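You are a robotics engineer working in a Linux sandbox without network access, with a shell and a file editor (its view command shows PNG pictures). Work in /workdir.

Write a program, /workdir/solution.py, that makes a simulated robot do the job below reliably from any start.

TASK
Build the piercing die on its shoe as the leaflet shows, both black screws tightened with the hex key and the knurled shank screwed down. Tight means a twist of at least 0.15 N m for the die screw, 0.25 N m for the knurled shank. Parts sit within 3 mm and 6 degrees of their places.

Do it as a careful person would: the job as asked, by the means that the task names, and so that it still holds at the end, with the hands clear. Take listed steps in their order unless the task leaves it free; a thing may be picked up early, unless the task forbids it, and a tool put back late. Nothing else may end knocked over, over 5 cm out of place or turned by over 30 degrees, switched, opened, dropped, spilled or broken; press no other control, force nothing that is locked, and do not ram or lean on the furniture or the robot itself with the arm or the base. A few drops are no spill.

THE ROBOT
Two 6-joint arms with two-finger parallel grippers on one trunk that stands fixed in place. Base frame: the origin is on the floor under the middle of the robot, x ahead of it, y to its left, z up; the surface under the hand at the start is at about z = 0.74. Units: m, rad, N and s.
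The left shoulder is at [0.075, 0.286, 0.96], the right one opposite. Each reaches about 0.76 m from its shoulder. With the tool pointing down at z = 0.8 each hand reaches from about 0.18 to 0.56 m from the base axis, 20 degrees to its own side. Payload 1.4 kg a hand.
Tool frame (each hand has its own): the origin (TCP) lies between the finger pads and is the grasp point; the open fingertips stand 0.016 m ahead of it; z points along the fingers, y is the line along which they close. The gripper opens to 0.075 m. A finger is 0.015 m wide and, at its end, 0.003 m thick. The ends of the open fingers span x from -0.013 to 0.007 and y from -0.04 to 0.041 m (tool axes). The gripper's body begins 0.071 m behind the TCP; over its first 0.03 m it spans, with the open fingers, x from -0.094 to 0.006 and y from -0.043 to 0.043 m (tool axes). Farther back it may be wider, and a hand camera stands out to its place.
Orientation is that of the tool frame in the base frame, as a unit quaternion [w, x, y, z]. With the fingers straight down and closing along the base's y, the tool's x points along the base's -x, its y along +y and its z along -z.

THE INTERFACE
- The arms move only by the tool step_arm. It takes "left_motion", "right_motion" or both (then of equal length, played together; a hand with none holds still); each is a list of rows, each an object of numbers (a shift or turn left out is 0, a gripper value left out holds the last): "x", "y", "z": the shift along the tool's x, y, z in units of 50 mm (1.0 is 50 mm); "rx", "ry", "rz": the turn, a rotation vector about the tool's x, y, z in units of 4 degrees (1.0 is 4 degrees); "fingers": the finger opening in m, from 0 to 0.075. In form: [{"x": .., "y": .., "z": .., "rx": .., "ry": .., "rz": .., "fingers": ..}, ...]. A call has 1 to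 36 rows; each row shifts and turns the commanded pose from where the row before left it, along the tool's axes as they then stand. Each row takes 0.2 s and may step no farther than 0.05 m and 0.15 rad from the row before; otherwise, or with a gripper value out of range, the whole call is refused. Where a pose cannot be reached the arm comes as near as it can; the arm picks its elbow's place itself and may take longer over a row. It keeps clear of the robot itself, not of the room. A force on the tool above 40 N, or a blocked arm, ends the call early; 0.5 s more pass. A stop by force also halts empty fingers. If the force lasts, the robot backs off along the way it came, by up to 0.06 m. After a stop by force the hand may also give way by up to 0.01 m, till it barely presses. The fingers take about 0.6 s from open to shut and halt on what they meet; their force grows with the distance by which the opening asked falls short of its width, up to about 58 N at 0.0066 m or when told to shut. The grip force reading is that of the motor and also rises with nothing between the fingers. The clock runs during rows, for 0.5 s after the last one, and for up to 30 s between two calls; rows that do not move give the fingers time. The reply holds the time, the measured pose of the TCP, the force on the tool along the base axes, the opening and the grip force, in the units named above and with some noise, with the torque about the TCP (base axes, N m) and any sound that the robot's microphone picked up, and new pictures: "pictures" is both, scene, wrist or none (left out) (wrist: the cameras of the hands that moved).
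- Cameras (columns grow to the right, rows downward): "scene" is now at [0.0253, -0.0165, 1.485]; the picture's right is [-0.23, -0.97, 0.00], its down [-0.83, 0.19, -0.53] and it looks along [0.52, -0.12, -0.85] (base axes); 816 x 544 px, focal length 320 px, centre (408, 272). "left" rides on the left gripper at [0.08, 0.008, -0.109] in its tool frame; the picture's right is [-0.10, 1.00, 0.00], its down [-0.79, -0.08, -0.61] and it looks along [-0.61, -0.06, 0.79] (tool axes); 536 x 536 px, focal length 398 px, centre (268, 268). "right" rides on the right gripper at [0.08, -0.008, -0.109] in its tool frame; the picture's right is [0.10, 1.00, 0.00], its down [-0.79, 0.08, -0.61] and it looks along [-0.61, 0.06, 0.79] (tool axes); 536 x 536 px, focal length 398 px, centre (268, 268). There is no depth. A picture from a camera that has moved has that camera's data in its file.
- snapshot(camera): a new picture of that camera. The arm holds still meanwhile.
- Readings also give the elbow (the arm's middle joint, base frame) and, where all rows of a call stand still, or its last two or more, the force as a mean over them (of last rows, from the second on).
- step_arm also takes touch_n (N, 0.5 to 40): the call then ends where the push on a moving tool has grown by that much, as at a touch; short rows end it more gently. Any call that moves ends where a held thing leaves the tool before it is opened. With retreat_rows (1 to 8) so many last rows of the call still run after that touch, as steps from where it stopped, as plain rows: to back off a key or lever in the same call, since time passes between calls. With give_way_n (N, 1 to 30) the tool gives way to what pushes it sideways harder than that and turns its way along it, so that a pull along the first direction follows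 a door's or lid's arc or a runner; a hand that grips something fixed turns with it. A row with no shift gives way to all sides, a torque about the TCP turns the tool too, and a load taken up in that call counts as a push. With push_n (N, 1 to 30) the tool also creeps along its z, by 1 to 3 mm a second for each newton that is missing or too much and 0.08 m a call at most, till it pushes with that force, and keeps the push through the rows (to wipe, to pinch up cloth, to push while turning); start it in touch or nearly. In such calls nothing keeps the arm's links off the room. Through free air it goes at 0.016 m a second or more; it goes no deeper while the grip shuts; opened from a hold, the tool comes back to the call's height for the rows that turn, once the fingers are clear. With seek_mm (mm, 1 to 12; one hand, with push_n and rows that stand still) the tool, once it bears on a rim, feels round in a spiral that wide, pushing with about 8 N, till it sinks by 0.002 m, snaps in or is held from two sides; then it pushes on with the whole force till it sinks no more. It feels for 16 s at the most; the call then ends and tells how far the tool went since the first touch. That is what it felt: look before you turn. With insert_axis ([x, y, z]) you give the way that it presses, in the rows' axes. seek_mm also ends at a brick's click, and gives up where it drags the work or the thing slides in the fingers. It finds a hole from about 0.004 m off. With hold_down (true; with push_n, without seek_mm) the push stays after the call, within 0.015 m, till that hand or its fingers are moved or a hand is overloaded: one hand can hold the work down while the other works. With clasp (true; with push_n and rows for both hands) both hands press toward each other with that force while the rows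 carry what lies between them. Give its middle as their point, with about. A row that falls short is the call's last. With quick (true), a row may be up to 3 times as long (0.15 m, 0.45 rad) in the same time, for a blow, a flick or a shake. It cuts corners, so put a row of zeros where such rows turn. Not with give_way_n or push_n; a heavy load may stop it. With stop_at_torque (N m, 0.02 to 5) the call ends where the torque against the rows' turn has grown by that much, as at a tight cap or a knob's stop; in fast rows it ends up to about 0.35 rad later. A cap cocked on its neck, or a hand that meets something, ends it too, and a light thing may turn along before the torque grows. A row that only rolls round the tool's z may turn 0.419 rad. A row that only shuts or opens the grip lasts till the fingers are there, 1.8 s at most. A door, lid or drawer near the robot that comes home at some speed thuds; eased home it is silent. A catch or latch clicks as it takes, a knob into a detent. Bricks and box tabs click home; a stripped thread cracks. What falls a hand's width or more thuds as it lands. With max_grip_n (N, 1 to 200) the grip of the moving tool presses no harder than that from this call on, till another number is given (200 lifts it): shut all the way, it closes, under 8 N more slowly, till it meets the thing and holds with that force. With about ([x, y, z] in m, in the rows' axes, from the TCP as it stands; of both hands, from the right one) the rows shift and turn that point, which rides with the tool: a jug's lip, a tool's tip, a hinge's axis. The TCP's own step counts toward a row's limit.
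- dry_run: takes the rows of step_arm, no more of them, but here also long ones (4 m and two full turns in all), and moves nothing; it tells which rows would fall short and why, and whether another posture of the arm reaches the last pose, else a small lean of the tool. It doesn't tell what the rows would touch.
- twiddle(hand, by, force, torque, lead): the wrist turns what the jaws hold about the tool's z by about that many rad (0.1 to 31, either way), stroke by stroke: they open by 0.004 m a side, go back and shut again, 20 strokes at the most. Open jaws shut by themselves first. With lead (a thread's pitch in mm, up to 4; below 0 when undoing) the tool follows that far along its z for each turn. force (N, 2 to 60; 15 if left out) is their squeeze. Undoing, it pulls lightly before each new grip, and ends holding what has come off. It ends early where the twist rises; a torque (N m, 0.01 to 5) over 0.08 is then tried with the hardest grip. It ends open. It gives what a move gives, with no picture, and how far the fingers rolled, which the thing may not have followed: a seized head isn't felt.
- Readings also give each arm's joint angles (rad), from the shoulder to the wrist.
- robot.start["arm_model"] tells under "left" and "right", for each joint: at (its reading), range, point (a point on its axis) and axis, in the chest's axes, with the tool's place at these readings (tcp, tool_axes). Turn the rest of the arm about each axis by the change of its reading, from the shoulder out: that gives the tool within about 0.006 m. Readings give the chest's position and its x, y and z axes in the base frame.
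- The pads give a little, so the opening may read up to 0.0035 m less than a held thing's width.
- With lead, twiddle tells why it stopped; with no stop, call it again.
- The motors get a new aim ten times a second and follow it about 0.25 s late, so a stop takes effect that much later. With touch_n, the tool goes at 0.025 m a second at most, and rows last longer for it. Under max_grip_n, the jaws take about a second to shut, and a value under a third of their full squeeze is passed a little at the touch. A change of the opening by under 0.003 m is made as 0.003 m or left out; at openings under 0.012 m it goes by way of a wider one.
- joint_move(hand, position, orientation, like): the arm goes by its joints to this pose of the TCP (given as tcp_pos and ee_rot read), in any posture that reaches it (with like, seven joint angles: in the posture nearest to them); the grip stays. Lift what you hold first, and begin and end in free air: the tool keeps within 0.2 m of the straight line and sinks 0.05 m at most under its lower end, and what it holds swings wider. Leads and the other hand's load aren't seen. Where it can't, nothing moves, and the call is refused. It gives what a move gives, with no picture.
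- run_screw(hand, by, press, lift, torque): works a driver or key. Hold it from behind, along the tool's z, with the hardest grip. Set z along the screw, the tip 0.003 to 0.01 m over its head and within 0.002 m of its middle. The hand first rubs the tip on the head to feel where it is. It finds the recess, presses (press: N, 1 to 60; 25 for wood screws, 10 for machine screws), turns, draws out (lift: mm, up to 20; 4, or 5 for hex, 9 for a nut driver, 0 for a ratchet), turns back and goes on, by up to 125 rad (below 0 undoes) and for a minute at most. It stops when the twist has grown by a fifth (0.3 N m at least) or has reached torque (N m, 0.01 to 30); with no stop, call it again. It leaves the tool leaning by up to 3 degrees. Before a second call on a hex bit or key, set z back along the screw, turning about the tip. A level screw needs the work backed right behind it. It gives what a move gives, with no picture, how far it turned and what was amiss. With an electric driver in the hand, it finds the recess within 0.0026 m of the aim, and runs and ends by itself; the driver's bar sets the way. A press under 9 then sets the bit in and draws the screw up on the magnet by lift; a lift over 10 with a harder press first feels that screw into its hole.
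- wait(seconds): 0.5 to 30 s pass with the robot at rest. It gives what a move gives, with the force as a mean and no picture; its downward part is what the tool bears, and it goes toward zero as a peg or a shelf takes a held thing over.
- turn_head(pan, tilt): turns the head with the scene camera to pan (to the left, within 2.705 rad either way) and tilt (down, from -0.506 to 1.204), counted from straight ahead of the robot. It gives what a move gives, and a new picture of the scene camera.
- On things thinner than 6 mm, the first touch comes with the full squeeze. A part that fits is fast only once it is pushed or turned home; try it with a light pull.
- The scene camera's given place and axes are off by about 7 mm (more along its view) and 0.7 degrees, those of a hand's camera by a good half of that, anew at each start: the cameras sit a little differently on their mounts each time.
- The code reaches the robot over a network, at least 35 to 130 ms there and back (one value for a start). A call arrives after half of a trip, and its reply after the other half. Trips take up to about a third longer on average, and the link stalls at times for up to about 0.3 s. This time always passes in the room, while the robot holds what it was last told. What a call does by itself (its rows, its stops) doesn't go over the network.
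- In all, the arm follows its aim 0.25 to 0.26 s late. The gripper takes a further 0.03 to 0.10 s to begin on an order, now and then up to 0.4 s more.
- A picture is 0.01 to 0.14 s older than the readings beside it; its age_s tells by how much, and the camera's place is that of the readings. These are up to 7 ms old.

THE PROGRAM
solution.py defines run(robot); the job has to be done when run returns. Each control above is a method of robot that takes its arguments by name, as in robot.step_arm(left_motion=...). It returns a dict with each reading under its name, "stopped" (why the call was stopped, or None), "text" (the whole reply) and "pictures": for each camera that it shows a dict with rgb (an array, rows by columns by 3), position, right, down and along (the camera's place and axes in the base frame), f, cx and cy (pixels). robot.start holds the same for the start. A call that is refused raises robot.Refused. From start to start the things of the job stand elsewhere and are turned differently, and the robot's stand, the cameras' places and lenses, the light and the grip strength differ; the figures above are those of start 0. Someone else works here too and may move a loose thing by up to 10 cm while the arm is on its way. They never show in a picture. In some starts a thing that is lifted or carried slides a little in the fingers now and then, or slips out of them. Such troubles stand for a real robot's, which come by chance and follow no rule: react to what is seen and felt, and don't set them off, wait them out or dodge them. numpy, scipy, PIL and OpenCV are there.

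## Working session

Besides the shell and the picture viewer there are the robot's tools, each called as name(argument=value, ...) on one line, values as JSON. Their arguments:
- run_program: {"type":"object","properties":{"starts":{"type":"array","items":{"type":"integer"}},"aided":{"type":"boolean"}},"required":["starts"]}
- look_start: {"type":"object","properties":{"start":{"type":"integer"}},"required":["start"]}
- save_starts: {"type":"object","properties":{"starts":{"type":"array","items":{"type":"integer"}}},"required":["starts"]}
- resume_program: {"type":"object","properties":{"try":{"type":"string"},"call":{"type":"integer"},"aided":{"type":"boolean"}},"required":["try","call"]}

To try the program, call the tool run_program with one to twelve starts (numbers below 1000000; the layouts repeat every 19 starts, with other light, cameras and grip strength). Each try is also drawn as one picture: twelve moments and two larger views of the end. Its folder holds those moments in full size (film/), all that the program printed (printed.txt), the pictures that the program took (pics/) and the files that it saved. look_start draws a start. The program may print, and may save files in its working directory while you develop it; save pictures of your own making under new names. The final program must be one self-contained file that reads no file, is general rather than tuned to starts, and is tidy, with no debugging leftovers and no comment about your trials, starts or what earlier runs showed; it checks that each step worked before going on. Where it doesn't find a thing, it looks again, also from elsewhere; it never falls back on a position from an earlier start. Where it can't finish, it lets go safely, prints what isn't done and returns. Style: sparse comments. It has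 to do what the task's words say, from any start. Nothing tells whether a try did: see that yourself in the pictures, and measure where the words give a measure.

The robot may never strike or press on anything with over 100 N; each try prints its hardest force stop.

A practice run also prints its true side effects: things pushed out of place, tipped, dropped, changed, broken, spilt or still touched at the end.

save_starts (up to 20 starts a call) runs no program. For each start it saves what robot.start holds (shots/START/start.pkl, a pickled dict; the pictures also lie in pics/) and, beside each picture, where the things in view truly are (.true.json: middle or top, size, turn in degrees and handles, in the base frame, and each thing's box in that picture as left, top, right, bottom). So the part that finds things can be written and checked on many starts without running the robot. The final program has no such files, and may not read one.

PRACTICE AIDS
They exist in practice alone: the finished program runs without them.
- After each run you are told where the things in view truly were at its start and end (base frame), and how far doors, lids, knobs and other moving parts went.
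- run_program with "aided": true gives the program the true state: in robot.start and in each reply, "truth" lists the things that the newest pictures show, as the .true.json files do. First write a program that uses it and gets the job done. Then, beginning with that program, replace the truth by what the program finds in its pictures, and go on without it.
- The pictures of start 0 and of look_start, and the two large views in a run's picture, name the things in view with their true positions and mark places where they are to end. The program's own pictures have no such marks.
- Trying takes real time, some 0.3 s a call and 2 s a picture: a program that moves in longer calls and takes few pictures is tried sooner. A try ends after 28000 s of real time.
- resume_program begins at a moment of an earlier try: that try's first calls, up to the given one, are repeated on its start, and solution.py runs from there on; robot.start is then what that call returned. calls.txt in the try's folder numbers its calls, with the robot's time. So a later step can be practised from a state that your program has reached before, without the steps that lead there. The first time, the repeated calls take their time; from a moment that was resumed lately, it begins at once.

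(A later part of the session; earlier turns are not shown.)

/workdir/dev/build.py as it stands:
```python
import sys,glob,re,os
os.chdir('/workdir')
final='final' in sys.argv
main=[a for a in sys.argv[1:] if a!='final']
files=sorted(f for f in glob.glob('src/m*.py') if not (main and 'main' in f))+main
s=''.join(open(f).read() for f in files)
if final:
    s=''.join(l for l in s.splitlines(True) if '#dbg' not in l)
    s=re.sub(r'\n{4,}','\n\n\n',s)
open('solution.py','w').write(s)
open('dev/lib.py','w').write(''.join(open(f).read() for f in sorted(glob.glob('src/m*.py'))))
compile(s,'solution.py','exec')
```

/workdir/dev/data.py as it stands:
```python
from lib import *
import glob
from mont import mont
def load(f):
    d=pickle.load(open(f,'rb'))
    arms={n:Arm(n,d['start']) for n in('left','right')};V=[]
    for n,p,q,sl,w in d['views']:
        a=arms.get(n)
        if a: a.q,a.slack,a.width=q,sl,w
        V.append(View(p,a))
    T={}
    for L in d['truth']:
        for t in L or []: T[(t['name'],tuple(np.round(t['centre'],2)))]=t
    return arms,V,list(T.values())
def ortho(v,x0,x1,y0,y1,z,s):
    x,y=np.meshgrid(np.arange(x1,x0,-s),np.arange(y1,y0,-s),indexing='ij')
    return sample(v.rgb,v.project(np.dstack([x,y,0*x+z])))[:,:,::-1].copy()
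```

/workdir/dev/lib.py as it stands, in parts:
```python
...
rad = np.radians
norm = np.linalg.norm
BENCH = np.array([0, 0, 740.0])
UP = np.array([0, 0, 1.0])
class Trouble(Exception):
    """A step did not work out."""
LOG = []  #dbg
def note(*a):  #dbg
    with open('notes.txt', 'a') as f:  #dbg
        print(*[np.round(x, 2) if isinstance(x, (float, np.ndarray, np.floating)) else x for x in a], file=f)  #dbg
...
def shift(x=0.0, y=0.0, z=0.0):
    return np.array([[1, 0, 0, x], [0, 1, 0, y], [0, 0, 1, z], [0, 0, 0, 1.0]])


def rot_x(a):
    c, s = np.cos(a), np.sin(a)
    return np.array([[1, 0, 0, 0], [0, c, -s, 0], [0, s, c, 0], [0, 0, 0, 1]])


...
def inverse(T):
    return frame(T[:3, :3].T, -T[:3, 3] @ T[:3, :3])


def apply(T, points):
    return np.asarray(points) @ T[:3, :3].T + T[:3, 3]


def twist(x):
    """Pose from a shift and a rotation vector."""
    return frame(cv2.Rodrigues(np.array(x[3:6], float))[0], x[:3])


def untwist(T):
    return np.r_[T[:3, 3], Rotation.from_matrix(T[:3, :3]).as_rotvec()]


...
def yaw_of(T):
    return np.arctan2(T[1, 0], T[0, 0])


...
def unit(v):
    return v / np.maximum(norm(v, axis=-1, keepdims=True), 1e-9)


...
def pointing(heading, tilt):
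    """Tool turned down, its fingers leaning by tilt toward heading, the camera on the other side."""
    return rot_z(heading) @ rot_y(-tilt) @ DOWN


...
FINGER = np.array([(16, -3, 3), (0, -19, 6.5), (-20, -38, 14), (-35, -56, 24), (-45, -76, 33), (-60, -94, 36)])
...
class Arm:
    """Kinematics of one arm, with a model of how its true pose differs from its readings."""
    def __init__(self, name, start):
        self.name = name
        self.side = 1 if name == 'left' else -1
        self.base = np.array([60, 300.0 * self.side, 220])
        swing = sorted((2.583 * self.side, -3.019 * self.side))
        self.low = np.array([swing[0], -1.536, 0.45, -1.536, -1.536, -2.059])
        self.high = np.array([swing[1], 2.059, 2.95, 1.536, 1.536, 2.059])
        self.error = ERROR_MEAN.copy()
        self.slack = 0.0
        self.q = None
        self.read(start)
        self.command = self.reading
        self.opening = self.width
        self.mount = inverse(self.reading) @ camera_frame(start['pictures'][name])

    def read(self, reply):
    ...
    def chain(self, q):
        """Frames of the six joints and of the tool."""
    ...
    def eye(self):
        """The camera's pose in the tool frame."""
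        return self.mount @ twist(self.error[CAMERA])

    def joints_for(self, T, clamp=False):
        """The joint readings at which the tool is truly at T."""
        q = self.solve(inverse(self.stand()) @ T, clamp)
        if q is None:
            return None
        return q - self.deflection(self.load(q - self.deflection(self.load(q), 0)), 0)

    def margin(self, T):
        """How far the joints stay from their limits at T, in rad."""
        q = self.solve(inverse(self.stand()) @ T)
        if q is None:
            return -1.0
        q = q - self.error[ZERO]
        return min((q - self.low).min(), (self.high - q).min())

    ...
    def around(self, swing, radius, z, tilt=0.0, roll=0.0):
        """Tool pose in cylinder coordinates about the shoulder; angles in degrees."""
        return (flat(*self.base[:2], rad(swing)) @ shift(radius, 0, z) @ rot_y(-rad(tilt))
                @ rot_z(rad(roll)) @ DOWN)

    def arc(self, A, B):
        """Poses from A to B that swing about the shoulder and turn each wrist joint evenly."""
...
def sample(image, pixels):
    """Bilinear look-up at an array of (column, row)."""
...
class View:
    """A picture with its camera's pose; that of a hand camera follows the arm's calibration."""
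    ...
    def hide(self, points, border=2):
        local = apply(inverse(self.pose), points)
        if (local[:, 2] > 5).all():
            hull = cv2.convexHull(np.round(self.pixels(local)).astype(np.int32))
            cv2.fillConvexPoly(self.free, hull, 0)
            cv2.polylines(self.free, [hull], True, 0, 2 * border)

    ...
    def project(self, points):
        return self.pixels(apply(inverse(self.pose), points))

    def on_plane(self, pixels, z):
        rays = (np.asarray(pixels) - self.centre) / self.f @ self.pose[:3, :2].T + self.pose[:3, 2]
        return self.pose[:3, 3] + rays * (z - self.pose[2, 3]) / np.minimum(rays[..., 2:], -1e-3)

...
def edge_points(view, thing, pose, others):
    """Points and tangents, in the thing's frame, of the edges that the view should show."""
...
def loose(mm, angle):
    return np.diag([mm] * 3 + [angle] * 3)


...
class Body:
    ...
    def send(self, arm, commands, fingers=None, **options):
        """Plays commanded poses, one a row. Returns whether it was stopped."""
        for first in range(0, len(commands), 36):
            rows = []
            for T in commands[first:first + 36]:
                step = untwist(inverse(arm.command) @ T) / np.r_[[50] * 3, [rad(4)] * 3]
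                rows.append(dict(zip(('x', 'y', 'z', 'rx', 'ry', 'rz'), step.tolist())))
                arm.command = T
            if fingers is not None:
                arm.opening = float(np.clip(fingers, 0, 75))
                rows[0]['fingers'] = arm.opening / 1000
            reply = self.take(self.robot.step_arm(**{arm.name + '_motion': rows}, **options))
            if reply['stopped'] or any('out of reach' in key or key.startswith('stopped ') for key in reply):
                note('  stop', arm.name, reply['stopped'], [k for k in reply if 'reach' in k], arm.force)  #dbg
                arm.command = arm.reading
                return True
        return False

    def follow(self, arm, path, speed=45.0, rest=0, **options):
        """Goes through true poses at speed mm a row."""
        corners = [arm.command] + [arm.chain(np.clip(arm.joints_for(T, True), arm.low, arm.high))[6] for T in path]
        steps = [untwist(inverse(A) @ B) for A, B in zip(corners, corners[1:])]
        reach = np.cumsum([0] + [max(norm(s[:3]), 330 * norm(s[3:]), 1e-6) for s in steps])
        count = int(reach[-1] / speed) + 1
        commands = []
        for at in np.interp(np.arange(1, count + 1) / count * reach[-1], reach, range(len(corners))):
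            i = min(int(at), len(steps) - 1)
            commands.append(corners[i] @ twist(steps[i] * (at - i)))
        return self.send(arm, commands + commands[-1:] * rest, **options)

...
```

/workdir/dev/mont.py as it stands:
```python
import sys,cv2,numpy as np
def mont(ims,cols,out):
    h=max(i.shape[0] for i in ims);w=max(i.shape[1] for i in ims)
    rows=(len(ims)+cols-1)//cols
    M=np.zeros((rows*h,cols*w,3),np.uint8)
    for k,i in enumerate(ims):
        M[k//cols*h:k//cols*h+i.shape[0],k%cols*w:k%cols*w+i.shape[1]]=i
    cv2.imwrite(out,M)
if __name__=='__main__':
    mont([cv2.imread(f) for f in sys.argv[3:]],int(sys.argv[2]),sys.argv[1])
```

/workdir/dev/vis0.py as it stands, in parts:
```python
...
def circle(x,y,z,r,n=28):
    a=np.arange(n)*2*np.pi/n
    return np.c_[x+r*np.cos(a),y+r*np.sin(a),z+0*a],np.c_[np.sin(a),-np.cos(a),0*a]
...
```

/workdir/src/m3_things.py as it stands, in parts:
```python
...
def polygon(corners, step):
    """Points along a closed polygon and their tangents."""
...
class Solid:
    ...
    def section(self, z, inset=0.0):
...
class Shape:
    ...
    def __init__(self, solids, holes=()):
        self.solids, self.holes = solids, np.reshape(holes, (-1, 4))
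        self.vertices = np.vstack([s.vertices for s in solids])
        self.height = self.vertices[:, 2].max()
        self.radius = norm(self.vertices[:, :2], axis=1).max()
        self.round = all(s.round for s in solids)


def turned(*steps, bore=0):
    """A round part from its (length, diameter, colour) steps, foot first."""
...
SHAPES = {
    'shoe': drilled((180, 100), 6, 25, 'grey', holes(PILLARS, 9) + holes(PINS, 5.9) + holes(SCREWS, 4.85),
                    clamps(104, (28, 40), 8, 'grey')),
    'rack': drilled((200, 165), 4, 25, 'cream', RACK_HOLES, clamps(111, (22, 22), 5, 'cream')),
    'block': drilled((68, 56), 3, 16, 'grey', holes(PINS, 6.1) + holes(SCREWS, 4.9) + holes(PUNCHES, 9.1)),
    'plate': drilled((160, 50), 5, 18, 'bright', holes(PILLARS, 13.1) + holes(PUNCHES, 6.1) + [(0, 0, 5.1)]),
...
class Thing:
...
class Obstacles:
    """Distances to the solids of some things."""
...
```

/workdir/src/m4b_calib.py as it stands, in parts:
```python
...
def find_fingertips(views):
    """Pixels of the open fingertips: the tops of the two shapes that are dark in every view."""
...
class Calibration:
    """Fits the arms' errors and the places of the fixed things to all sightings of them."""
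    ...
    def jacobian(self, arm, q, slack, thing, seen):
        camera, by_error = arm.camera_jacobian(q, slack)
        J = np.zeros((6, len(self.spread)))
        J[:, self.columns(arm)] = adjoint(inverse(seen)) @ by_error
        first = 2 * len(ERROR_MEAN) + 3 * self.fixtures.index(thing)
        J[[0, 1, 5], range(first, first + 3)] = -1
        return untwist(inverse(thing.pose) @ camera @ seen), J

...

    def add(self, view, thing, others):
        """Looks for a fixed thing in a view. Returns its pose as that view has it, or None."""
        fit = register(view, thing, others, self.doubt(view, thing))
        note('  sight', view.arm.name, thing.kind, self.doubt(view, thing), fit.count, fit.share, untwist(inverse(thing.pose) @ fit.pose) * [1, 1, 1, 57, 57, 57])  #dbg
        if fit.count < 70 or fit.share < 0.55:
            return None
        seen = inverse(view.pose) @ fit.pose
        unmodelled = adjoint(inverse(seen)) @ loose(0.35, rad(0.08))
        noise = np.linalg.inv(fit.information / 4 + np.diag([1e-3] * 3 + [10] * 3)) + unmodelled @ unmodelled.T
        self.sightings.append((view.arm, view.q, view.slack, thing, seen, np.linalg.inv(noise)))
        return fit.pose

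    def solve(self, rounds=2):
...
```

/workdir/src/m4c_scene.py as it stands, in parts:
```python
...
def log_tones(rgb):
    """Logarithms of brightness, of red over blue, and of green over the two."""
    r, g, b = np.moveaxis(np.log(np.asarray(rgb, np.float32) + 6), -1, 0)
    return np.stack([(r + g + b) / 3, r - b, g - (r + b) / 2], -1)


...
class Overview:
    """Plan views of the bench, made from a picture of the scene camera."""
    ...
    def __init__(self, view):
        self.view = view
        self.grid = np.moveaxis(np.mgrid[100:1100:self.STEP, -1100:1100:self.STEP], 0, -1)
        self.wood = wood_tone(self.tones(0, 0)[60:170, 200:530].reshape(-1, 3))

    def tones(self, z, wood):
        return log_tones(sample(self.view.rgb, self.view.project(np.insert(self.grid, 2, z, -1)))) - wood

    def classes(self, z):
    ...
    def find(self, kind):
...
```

```bash
cd /workdir; python - <<'E'
import re
s=open('src/m4c_scene.py').read()
s=s.replace("""        self.view = view
        self.grid""","""        self.view = view
        view.hide(SHAPES['trunk'].solids[0].vertices)
        self.grid""")
s=s.replace("""        return log_tones(sample(self.view.rgb, self.view.project(np.insert(self.grid, 2, z, -1)))) - wood
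""","""        shown = self.view.rgb * self.view.free[..., None]
        return log_tones(sample(shown, self.view.project(np.insert(self.grid, 2, z, -1)))) - wood
""")
open('src/m4c_scene.py','w').write(s)
E
cat > src/m5_body.py <<'E'


# ---------------------------------------------------------------- motion

def hand_cloud(side):
    """Spheres (x, y, z, radius) that cover one finger, and the rest of the hand."""
    finger = []
    for z in (16, 12, 8, 4, 0, -5, -10, -16, -23, -30, -38, -46, -55):
        low, thick = (np.interp(-z, -FINGER[:, 0], FINGER[:, i]) for i in (1, 2))
        for t in np.linspace(0, 1, 4 if z > -12 else 6):
            finger += [(7 + t * (low - 7), y, z, 0) for y in (0, thick * (1 - 0.4 * t))]
    hand = [(x, y, -70, 14) for x in np.linspace(-81, -6, 5) for y in np.linspace(-33, 33, 5)]
    hand += [(-44, 0, z, 33) for z in range(-105, -200, -22)]
    hand += [(x, 8 * side, -114, 9) for x in range(0, 80, 15)] + [(88, 8 * side, -114, 17)]
    finger, hand = np.array(finger), np.array(hand, float)
    for spheres in (finger, hand):
        spheres[:, 3] += 0.025 * norm(spheres[:, :3] - (0, 0, 10), axis=1)
    return finger, hand


def line(A, B, step=12.0):
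    change = untwist(inverse(A) @ B)
    count = int(max(norm(change[:3]), 150 * norm(change[3:])) / step) + 1
    return [A @ twist(change * i / count) for i in range(1, count + 1)]


class Body:
    """Moves the arms to true poses, clear of the known things, and takes pictures."""

    def __init__(self, robot):
        self.robot = robot
        self.arms = [Arm(name, robot.start) for name in ('left', 'right')]
        self.clouds = {arm: hand_cloud(arm.side) for arm in self.arms}
        self.things = [Thing('trunk', np.eye(4))]
        self.headroom = 150.0
        self.held, self.grip = None, np.eye(4)
        self.calls = 0  #dbg

    def others(self, *things):
        return [t for t in self.things if t not in things and t is not self.held]

    def cloud(self, arm, opening):
        finger, hand = self.clouds[arm]
        finger = finger + (0, opening / 2, 0, 0)
        return np.vstack([finger, finger * (1, -1, 1, 1), hand])

    def gap(self, cloud, T, obstacles, horizon=30.0):
        points = apply(T, cloud[:, :3])
        free = np.minimum(obstacles.distance(points, horizon + 40), points[:, 2] - self.headroom)
        return min((free - cloud[:, 3]).min(), horizon)

    def raised(self, arm, T, z):
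        """The pose lifted to z, and drawn toward the shoulder or pushed out as far as the reach asks."""
        outward = unit((T[:3, 3] - arm.base) * (1, 1, 0))
        for radial in (0, -10, 10, -20, 20, -35, 35, -50, 50, -75, 75, -100, 100, -140):
            pose = shift(*outward * radial + UP * max(z - T[2, 3], 0)) @ T
            if arm.margin(pose) > 0:
                return pose
        return T

    def travel(self, arm, goal, fingers=None, **options):
        """Goes to a pose on the lowest clear path."""
        cloud = self.cloud(arm, max(arm.width, fingers or 0))
        if self.held:
            cloud = np.vstack([cloud, np.insert(apply(self.grip, self.held.shape.skin), 3, 0, 1)])
        obstacles = Obstacles(self.others())
        start = arm.pose
        ends = [(T[:3, 3], self.gap(cloud, T, obstacles)) for T in (start, goal)]
        best = None
        for z in (0, 60, 90, 120, 150, 180, 220, 260, 310):
            if 0 < z < min(start[2, 3], goal[2, 3]):
                continue
            a, b = self.raised(arm, start, z), self.raised(arm, goal, z)
            path = line(start, a) + arm.arc(a, b) + line(b, goal)
            gaps = [self.gap(cloud, T, obstacles, 45) for T in path]
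            wanted = [min(18, *(gap - 1 + 0.3 * norm(T[:2, 3] - p[:2]) for p, gap in ends)) for T in path]
            score = min(np.subtract(gaps, wanted).min(), 60 * min(arm.margin(T) for T in path) + 1.5)
            if best is None or score > best[0]:
                best = (score, path, gaps)
            if score >= 0:
                break
        score, path, gaps = best
        if score < 0: note('  tight path', score, arm.name, start[:3, 3], goal[:3, 3], min(gaps))  #dbg
        if score < -12 and min(gaps) < 0:
            raise Trouble('no clear path')
        return self.follow(arm, path, np.clip(np.array(gaps) * 1.1, 12, 45), fingers=fingers, **options)

    def take(self, reply):
        for arm in self.arms:
            arm.read(reply)
        self.reply = reply
        self.calls += 1  #dbg
        if reply.get('truth'): self.truth = reply['truth']  #dbg
        return reply

    def send(self, arm, commands, fingers=None, **options):
        """Plays commanded poses, one a row. Returns whether it was stopped."""
        for first in range(0, len(commands), 36):
            rows = []
            for T in commands[first:first + 36]:
                step = untwist(inverse(arm.command) @ T) / np.r_[[50] * 3, [rad(4)] * 3]
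                rows.append(dict(zip(('x', 'y', 'z', 'rx', 'ry', 'rz'), step.tolist())))
                arm.command = T
            if fingers is not None:
                arm.opening = float(np.clip(fingers, 0, 75))
                rows[0]['fingers'] = arm.opening / 1000
            reply = self.take(self.robot.step_arm(**{arm.name + '_motion': rows}, **options))
            if reply['stopped'] or any('out of reach' in key or key.startswith('stopped ') for key in reply):
                note('  stop', arm.name, reply['stopped'], [k for k in reply if 'reach' in k], arm.force)  #dbg
                arm.command = arm.reading
                return True
        return False

    def follow(self, arm, path, speed=45.0, rest=0, **options):
        """Goes through true poses at speed mm a row."""
        corners = [arm.command] + [arm.chain(np.clip(arm.joints_for(T, True), arm.low, arm.high))[6] for T in path]
        steps = [untwist(inverse(A) @ B) for A, B in zip(corners, corners[1:])]
        rows = np.cumsum(np.r_[0, np.array([max(norm(s[:3]), 330 * norm(s[3:]), 1e-6) for s in steps]) / speed])
        count = int(rows[-1]) + 1
        commands = []
        for at in np.interp(np.arange(1, count + 1) / count * rows[-1], rows, range(len(corners))):
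            i = min(int(at), len(steps) - 1)
            commands.append(corners[i] @ twist(steps[i] * (at - i)))
        return self.send(arm, commands + commands[-1:] * rest, **options)

    def look(self, arm):
        self.calls += 1  #dbg
        return View(self.robot.snapshot(camera=arm.name)['pictures'][arm.name], arm)

    def park(self, arm):
        self.travel(arm, arm.around(75 * arm.side, 270, 260))

    def aim(self, arm, point, distance, turn, tilt, lean=0.0, row=130):
        """Tool pose from which the camera sees the point above the fingertips; angles in degrees."""
        heading = np.arctan2(*(point - arm.base)[1::-1])
        T = pointing(heading + rad(turn), rad(tilt)) @ rot_x(rad(lean))
        target = apply(T @ arm.eye, distance * unit(np.array([0, row - 268, 398.0])))
        return shift(*point - target) @ T
E
python - <<'E'
s=open('/workdir/src/m3_things.py').read()
s=s.replace("""        self.round = all(s.round for s in solids)
""","""        self.round = all(s.round for s in solids)
        self.skin = np.vstack([polygon(s.section(z), 8 + self.radius / 10)[0] for s in solids
                               for z in np.linspace(-s.half[2], s.half[2], 2 + int(s.half[2] / 8))])
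""")
open('/workdir/src/m3_things.py','w').write(s)
E
cat > src/m6_survey.py <<'E'


# ---------------------------------------------------------------- getting to know the bench

class Surveyor(Body):
    """Finds the things on the bench and keeps track of them."""

    def find_fixtures(self):
        for arm in self.arms:
            self.park(arm)
        for pan in (0, -0.35, 0.35, -0.7, 0.7):
            scene = View(self.take(self.robot.turn_head(pan=pan, tilt=1.0))['pictures']['scene'])
            found = [Overview(scene).find(kind) for kind in ('shoe', 'rack', 'key', 'leaflet')]
            if all(found):
                self.scene = scene
                self.shoe, self.rack, self.key, self.leaflet = found
                self.things += found
                return
        raise Trouble('the shoe, the rack, the key and the leaflet were not all found')

    def calibrate(self):
        fixtures = [self.shoe, self.rack]
        self.calibration = calibration = Calibration(self.arms, fixtures)
        random = np.random.default_rng(0)
        obstacles = Obstacles(self.things)
        self.views = []
        for arm in self.arms:
            cloud, choices = self.cloud(arm, 75), []
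            for thing in fixtures * 250:
                T = self.aim(arm, apply(thing.pose, UP * 25), *random.uniform((230, -100, -30, -30), (480, 100, 35, 30)))
                if arm.margin(T) > 0.1 and self.gap(cloud, T, obstacles, 60) > 25:
                    choices.append((T, thing, arm.joints_for(T), inverse(T @ arm.eye) @ thing.pose))
            note(arm.name, 'choices', len(choices))  #dbg
            views, good = [], 0
            while choices and good < 9 and len(views) < 14:
                T, thing, _, _ = choices.pop(np.argmax([calibration.gain(arm, *c[1:], good) for c in choices]))
                self.travel(arm, T, rest=1)
                views.append(self.look(arm))
                LOG.append(('cal', arm.name, thing.kind, views[-1].rgb, arm.q, arm.slack, arm.width))  #dbg
                if calibration.add(views[-1], thing, self.others(thing)) is not None:
                    calibration.solve()
                    good += 1
            if len(views) > 3 and (tips := find_fingertips(views)) is not None:
                calibration.tips.append((views[0], tips))
            self.views += views
            self.park(arm)
        calibration.solve(3)
        for arm in self.arms: e = arm.error; note(arm.name, np.degrees(e[:11]), e[11:14], np.degrees(e[14:16]), e[17:20], np.degrees(e[20:]))  #dbg
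        note('resid', np.median(abs(np.array(calibration.residuals)), 0), [np.r_[t.pose[:2, 3], yaw_of(t.pose) * 57.3] for t in fixtures])  #dbg
E
python - <<'E'
s=open('/workdir/src/m4b_calib.py').read()
s=s.replace("""    def add(self, view""","""    def gain(self, arm, thing, q, seen, known):
        \"\"\"What a sighting would teach. The first ones are to be plain and near.\"\"\"
        distance = norm(seen[:3, 3])
        if known < 2:
            return -abs(distance - 300) - 200 * abs(q[4:]).sum() + 200 * abs(seen[2, 2])
        J = self.jacobian(arm, q, 0, thing, seen)[1] / np.diag(loose(1.0, 0.003))[:, None] * 250 / distance
        return np.linalg.slogdet(np.eye(6) + J @ self.covariance @ J.T)[1]

    def add(self, view""")
open('/workdir/src/m4b_calib.py','w').write(s)
E
cat > dev/x_common.py <<'E'


KIND={'guide pillar':'pillar','dowel pin':'pin','die button':'button','die spring':'spring','punch':'punch','die screw':'screw','guide bush':'bush','punch plate':'plate','die block':'block','knurled shank':'shank','red hex key':'key','leaflet':'leaflet'}
def finish(b,extra=None):
    st={k:v for k,v in b.robot.start.items() if k!='pictures'}
    st['pictures']={k:{a:c for a,c in v.items() if a!='rgb'} for k,v in b.robot.start['pictures'].items()}
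    pickle.dump(dict(start=st,log=LOG,err=[a.error for a in b.arms],things=[(t.kind,t.pose) for t in b.things],sight=[(s[0].name,s[1],s[2],s[3].kind,s[4],s[5]) for s in b.calibration.sightings],tips=[(v.arm.name,p) for v,p in b.calibration.tips],scene=(b.scene.rgb,b.scene.f,b.scene.pose),truth=getattr(b,'alltruth',None),extra=extra),open('log.pkl','wb'))
def gather(b,r):
    if not hasattr(b,'alltruth'): b.alltruth={}
    for t in r.get('truth') or []: b.alltruth[(t['name'],tuple(np.round(t['centre'],2)))]=t
def snap(b,arm,tag=''):
    r=b.robot.snapshot(camera=arm.name);gather(b,r);v=View(r['pictures'][arm.name],arm)
    LOG.append(('pic',arm.name,tag,v.rgb,arm.q,arm.slack,arm.width));return v
E
cat > dev/x_cal.py <<'E'


def run(robot):
    b=Surveyor(robot);b.find_fixtures();gather(b,b.reply);b.calibrate();t0=time.time()
    b.headroom=135
    obs=Obstacles(b.things);random=np.random.default_rng(1)
    tg=[('key',b.key.pose[:3,3]+UP*70)]*3
    seen=set()
    for t in list(b.alltruth.values()):
        k=KIND[t['name']]
        if k in('leaflet','key','plate','block','spring') or k in seen: continue
        seen.add(k);tg+=[(k,np.array(t['centre'])*1000-BENCH)]*2
    for k,p in tg:
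        arm=min(b.arms,key=lambda a:norm(a.base-p));C=[]
        for i in range(300):
            T=b.aim(arm,p,*random.uniform((170,-90,-20,-10),(400,90,50,10)))
            if arm.margin(T)>0.1 and b.gap(b.cloud(arm,75),T,obs)>5: C.append((norm((T@arm.eye)[:3,3]-p)+random.uniform(0,80),T))
        if not C: continue
        for o in b.arms:
            if o is not arm and o.q[0]*o.side<1.2: b.park(o)
        b.travel(arm,min(C,key=lambda c:c[0])[1],rest=1);snap(b,arm,k)
    for a in b.arms: b.park(a)
    robot.turn_head(pan=2.6,tilt=-0.4)
    finish(b)
E
python dev/build.py dev/x_common.py dev/x_cal.py
```

```text
(no output)
```

run_program(starts=[4,17], aided=true)

```text
start 4: the program ran to its end; ended at 173 s after 77 calls; force stops 0; side effects: none; picture: runs/011_start4/film.png
truly, at the start (base frame, m): guide pillar middle [0.493, 0.22, 0.801], turned -90.0 degrees; dowel pin middle [0.36, 0.018, 0.757], turned 19.0 degrees; die button middle [0.666, 0.149, 0.752], turned -165.0 degrees; die spring middle [0.569, -0.287, 0.765], turned 66.0 degrees; punch middle [0.314, -0.094, 0.764], turned -107.0 degrees; guide pillar middle [0.493, 0.17, 0.801], turned -90.0 degrees; dowel pin middle [0.577, 0.118, 0.757], turned -4.0 degrees; die button middle [0.272, -0.011, 0.752], turned 10.0 degrees; die spring middle [0.627, -0.001, 0.765], turned -157.0 degrees; punch middle [0.547, -0.051, 0.764], turned 103.0 degrees; die block middle [0.393, -0.288, 0.748], turned 119.0 degrees; punch plate middle [0.405, -0.465, 0.749], turned -74.0 degrees; die screw middle [0.342, -0.04, 0.745], turned 161.0 degrees; die screw middle [0.533, 0.017, 0.745], turned 152.0 degrees; knurled shank middle [0.304, -0.141, 0.759], turned 68.0 degrees
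truly, at the end (base frame, m): die button middle [0.666, 0.149, 0.752], turned -165.0 degrees; dowel pin middle [0.577, 0.118, 0.757], turned -4.0 degrees; die spring middle [0.627, -0.001, 0.765], turned -157.0 degrees; die screw middle [0.533, 0.017, 0.745], turned 152.0 degrees

start 17: the program ran to its end; ended at 167 s after 82 calls; force stops 0; side effects: none; picture: runs/011_start17/film.png
truly, at the start (base frame, m): guide pillar middle [0.443, 0.32, 0.801], turned -90.0 degrees; dowel pin middle [0.485, 0.111, 0.757], turned -111.0 degrees; die button middle [0.286, 0.103, 0.752], turned -28.0 degrees; die spring middle [0.463, -0.236, 0.765], turned 155.0 degrees; guide bush middle [0.48, -0.152, 0.753], turned -156.0 degrees; punch middle [0.516, 0.076, 0.764], turned -36.0 degrees; guide pillar middle [0.443, 0.27, 0.801], turned -90.0 degrees; dowel pin middle [0.497, 0.407, 0.757], turned 25.0 degrees; die button middle [0.498, -0.104, 0.752], turned 169.0 degrees; die spring middle [0.352, -0.351, 0.765], turned 60.0 degrees; guide bush middle [0.6, -0.342, 0.753], turned 10.0 degrees; die block middle [0.296, 0.037, 0.748], turned 175.0 degrees; punch plate middle [0.288, -0.123, 0.749], turned -88.0 degrees; die screw middle [0.22, 0.09, 0.745], turned -163.0 degrees; die screw middle [0.336, 0.109, 0.745], turned -66.0 degrees; knurled shank middle [0.334, 0.496, 0.759], turned 122.0 degrees
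truly, at the end (base frame, m): dowel pin middle [0.485, 0.111, 0.757], turned -111.0 degrees; die button middle [0.286, 0.103, 0.752], turned -28.0 degrees; die block middle [0.296, 0.037, 0.748], turned 175.0 degrees; punch plate middle [0.288, -0.123, 0.749], turned -88.0 degrees; die screw middle [0.22, 0.09, 0.745], turned -163.0 degrees; die screw middle [0.336, 0.109, 0.745], turned -66.0 degrees
```

```bash
cd /workdir; cat runs/011_start4/notes.txt; tail -4 runs/011_start17/notes.txt; grep -c sight runs/011_start17/notes.txt
```

```text
  overview grey [ 454. -107.] 90.01 0.88
  overview cream [439. 175.] 90.01 0.91
  overview red [ 571. -500.] 90.01 0.74
  overview cream [ 691. -158.] 0.0 0.89
left choices 64
  sight left rack 60 319 0.88 [  7.53  14.72 -18.38   1.33  -3.17  -0.61]
  sight left rack 11 323 0.89 [-3.18 -0.03 -0.4  -0.05  0.19 -0.48]
  sight left shoe 60 219 0.62 [-19.91  -2.21  12.24   0.06   1.29  -0.18]
  sight left rack 43 283 0.86 [ 9.34 10.13 -2.95  0.25 -0.62  0.08]
  sight left shoe 16 217 0.71 [ 0.12  2.79 -0.06  0.31 -0.43 -0.28]
  sight left shoe 13 212 0.97 [-0.35  0.96  0.41  0.3   0.47  0.02]
  sight left rack 10 344 0.88 [-0.88  0.35  0.44  0.28 -0.11  0.09]
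  sight left rack 8 297 0.87 [-0.73  2.49 -0.78  0.3   0.24 -0.12]
  sight left rack 7 311 0.86 [ 0.27 -0.55  0.5   0.31 -0.4  -0.18]
right choices 72
  sight right shoe 60 202 0.75 [-14.94  21.67 -19.87   4.29   2.68  -0.56]
  sight right rack 49 290 0.89 [ 1.97 -1.95 11.53  0.03 -0.44  0.07]
  sight right shoe 40 187 1.0 [ 3.17 -2.92 -0.01  0.19 -0.07 -0.07]
  sight right rack 29 321 0.92 [-2.38  0.05 -1.25  0.17  0.19  0.04]
  sight right shoe 16 171 1.0 [ 0.99  1.17  1.71  0.61  0.97 -0.17]
  sight right shoe 8 200 0.89 [ 1.09 -0.49 -0.15 -0.28  0.02 -0.01]
  sight right shoe 8 204 0.96 [ 0.46  0.15  0.75 -0.34 -0.05  0.24]
  sight right shoe 8 210 0.67 [-0.6   1.97 -1.01  0.19  0.26 -0.13]
  sight right rack 7 325 0.88 [-0.49  1.39 -0.79  0.11  0.16  0.27]
left [ 1.21  0.77 -0.69  0.7  -2.97  0.78  0.03  0.17  0.36  1.13  0.04] [3.18 2.7  1.8 ] [ 0.49 -0.93] [ 4.19 -2.32 -5.29] [-0.08 -0.16 -0.18]
right [ 0.43  0.31 -0.75 -1.45  0.51  0.64  0.02  0.1   0.46  2.06  0.07] [-1.91 -2.88  0.56] [ 0.15 -0.51] [-0.85 -2.79  2.32] [-0.15 -0.17 -0.43]
resid [0.36 0.47 0.28 0.14 0.15 0.13 1.66] [array([ 461.24, -108.79,   90.85]), array([438.83, 171.13,  90.73])]
left [ 1.74 -0.38  0.    1.71 -0.94 -3.12  0.05  0.21  0.41  1.12  0.05] [ 5.85 -1.92  3.42] [ 0.19 -0.15] [ 0.22 -2.73 -1.83] [0.11 0.02 0.18]
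right [ 1.86 -0.5  -1.33 -3.45 -1.75  0.68  0.08  0.33  0.1   2.43  0.06] [-5.17  2.15  1.3 ] [-0.05 -0.42] [-1.27 -0.89 -6.91] [-0.06  0.34 -0.17]
resid [0.35 0.46 0.21 0.19 0.17 0.06 1.65] [array([409.01,  -2.27,  91.72]), array([382.62, 277.52,  91.57])]
  tight path -3.71 right [ 528.73 -373.3   165.03] [ 513.82 -422.75  169.89] 14.4
20
```

```bash
cd /workdir; cat >> dev/data.py <<'E'
class Run:
    def __init__(s,f):
        if not f.endswith('pkl'): f=sorted(glob.glob(f'/workdir/runs/{f}/log.pkl'))[-1]
        s.d=d=pickle.load(open(f,'rb'));s.arms={n:Arm(n,d['start']) for n in('left','right')}
        for a,e in zip(s.arms.values(),d['err']): a.error=e
        s.things=[Thing(*t) for t in d['things']];s.truth=list((d['truth'] or {}).values())
        s.pics=[l for l in d['log'] if l[0] in('pic','cal')]
    def view(s,l):
        if isinstance(l,int): l=s.pics[l]
        a=s.arms[l[1]];a.q,a.slack,a.width=l[4:7];p=dict(s.d['start']['pictures'][l[1]],rgb=l[3]);v=View(p,a);v.tag=l[2];return v
    def thing(s,k): return [t for t in s.things if t.kind==k][0]
def overlay(v,things,centre=None,half=60,s=4,others=(),gamma=.8):
    im=np.clip((v.rgb[:,:,::-1]/255.)**gamma*255,0,255).astype(np.uint8)
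    c=np.array([268,268]) if centre is None else np.clip(v.project(centre).astype(int),half,536-half)
    if centre is None: half=268
    im=cv2.resize(im[c[1]-half:c[1]+half,c[0]-half:c[0]+half],None,fx=s,fy=s,interpolation=cv2.INTER_CUBIC)
    for t in things:
        P=edge_points(v,t,t.pose,others)[0]
        for p in v.project(apply(t.pose,P)): cv2.circle(im,tuple(np.round(((p-c+half+.5)*s-.5)*8).astype(int).tolist()),7,(0,255,0),-1,cv2.LINE_AA,3)
    return im
E
cd dev; python - <<'E'
from data import *
ims=[]
for n in('011_start4','011_start17'):
    r=Run(n)
    for l in r.pics:
        if l[0]=='pic':
            v=r.view(l)
            if l[2]=='key': ims.append(overlay(v,[],v.on_plane([268,130],70),130,400/260))
            elif n=='011_start17' or l[2]=='shank': ims.append(overlay(v,[],v.on_plane([268,130],20),70,400/140))
mont(ims[:20],5,'../v/a.png');print(len(ims))
E
```

```text
18
```

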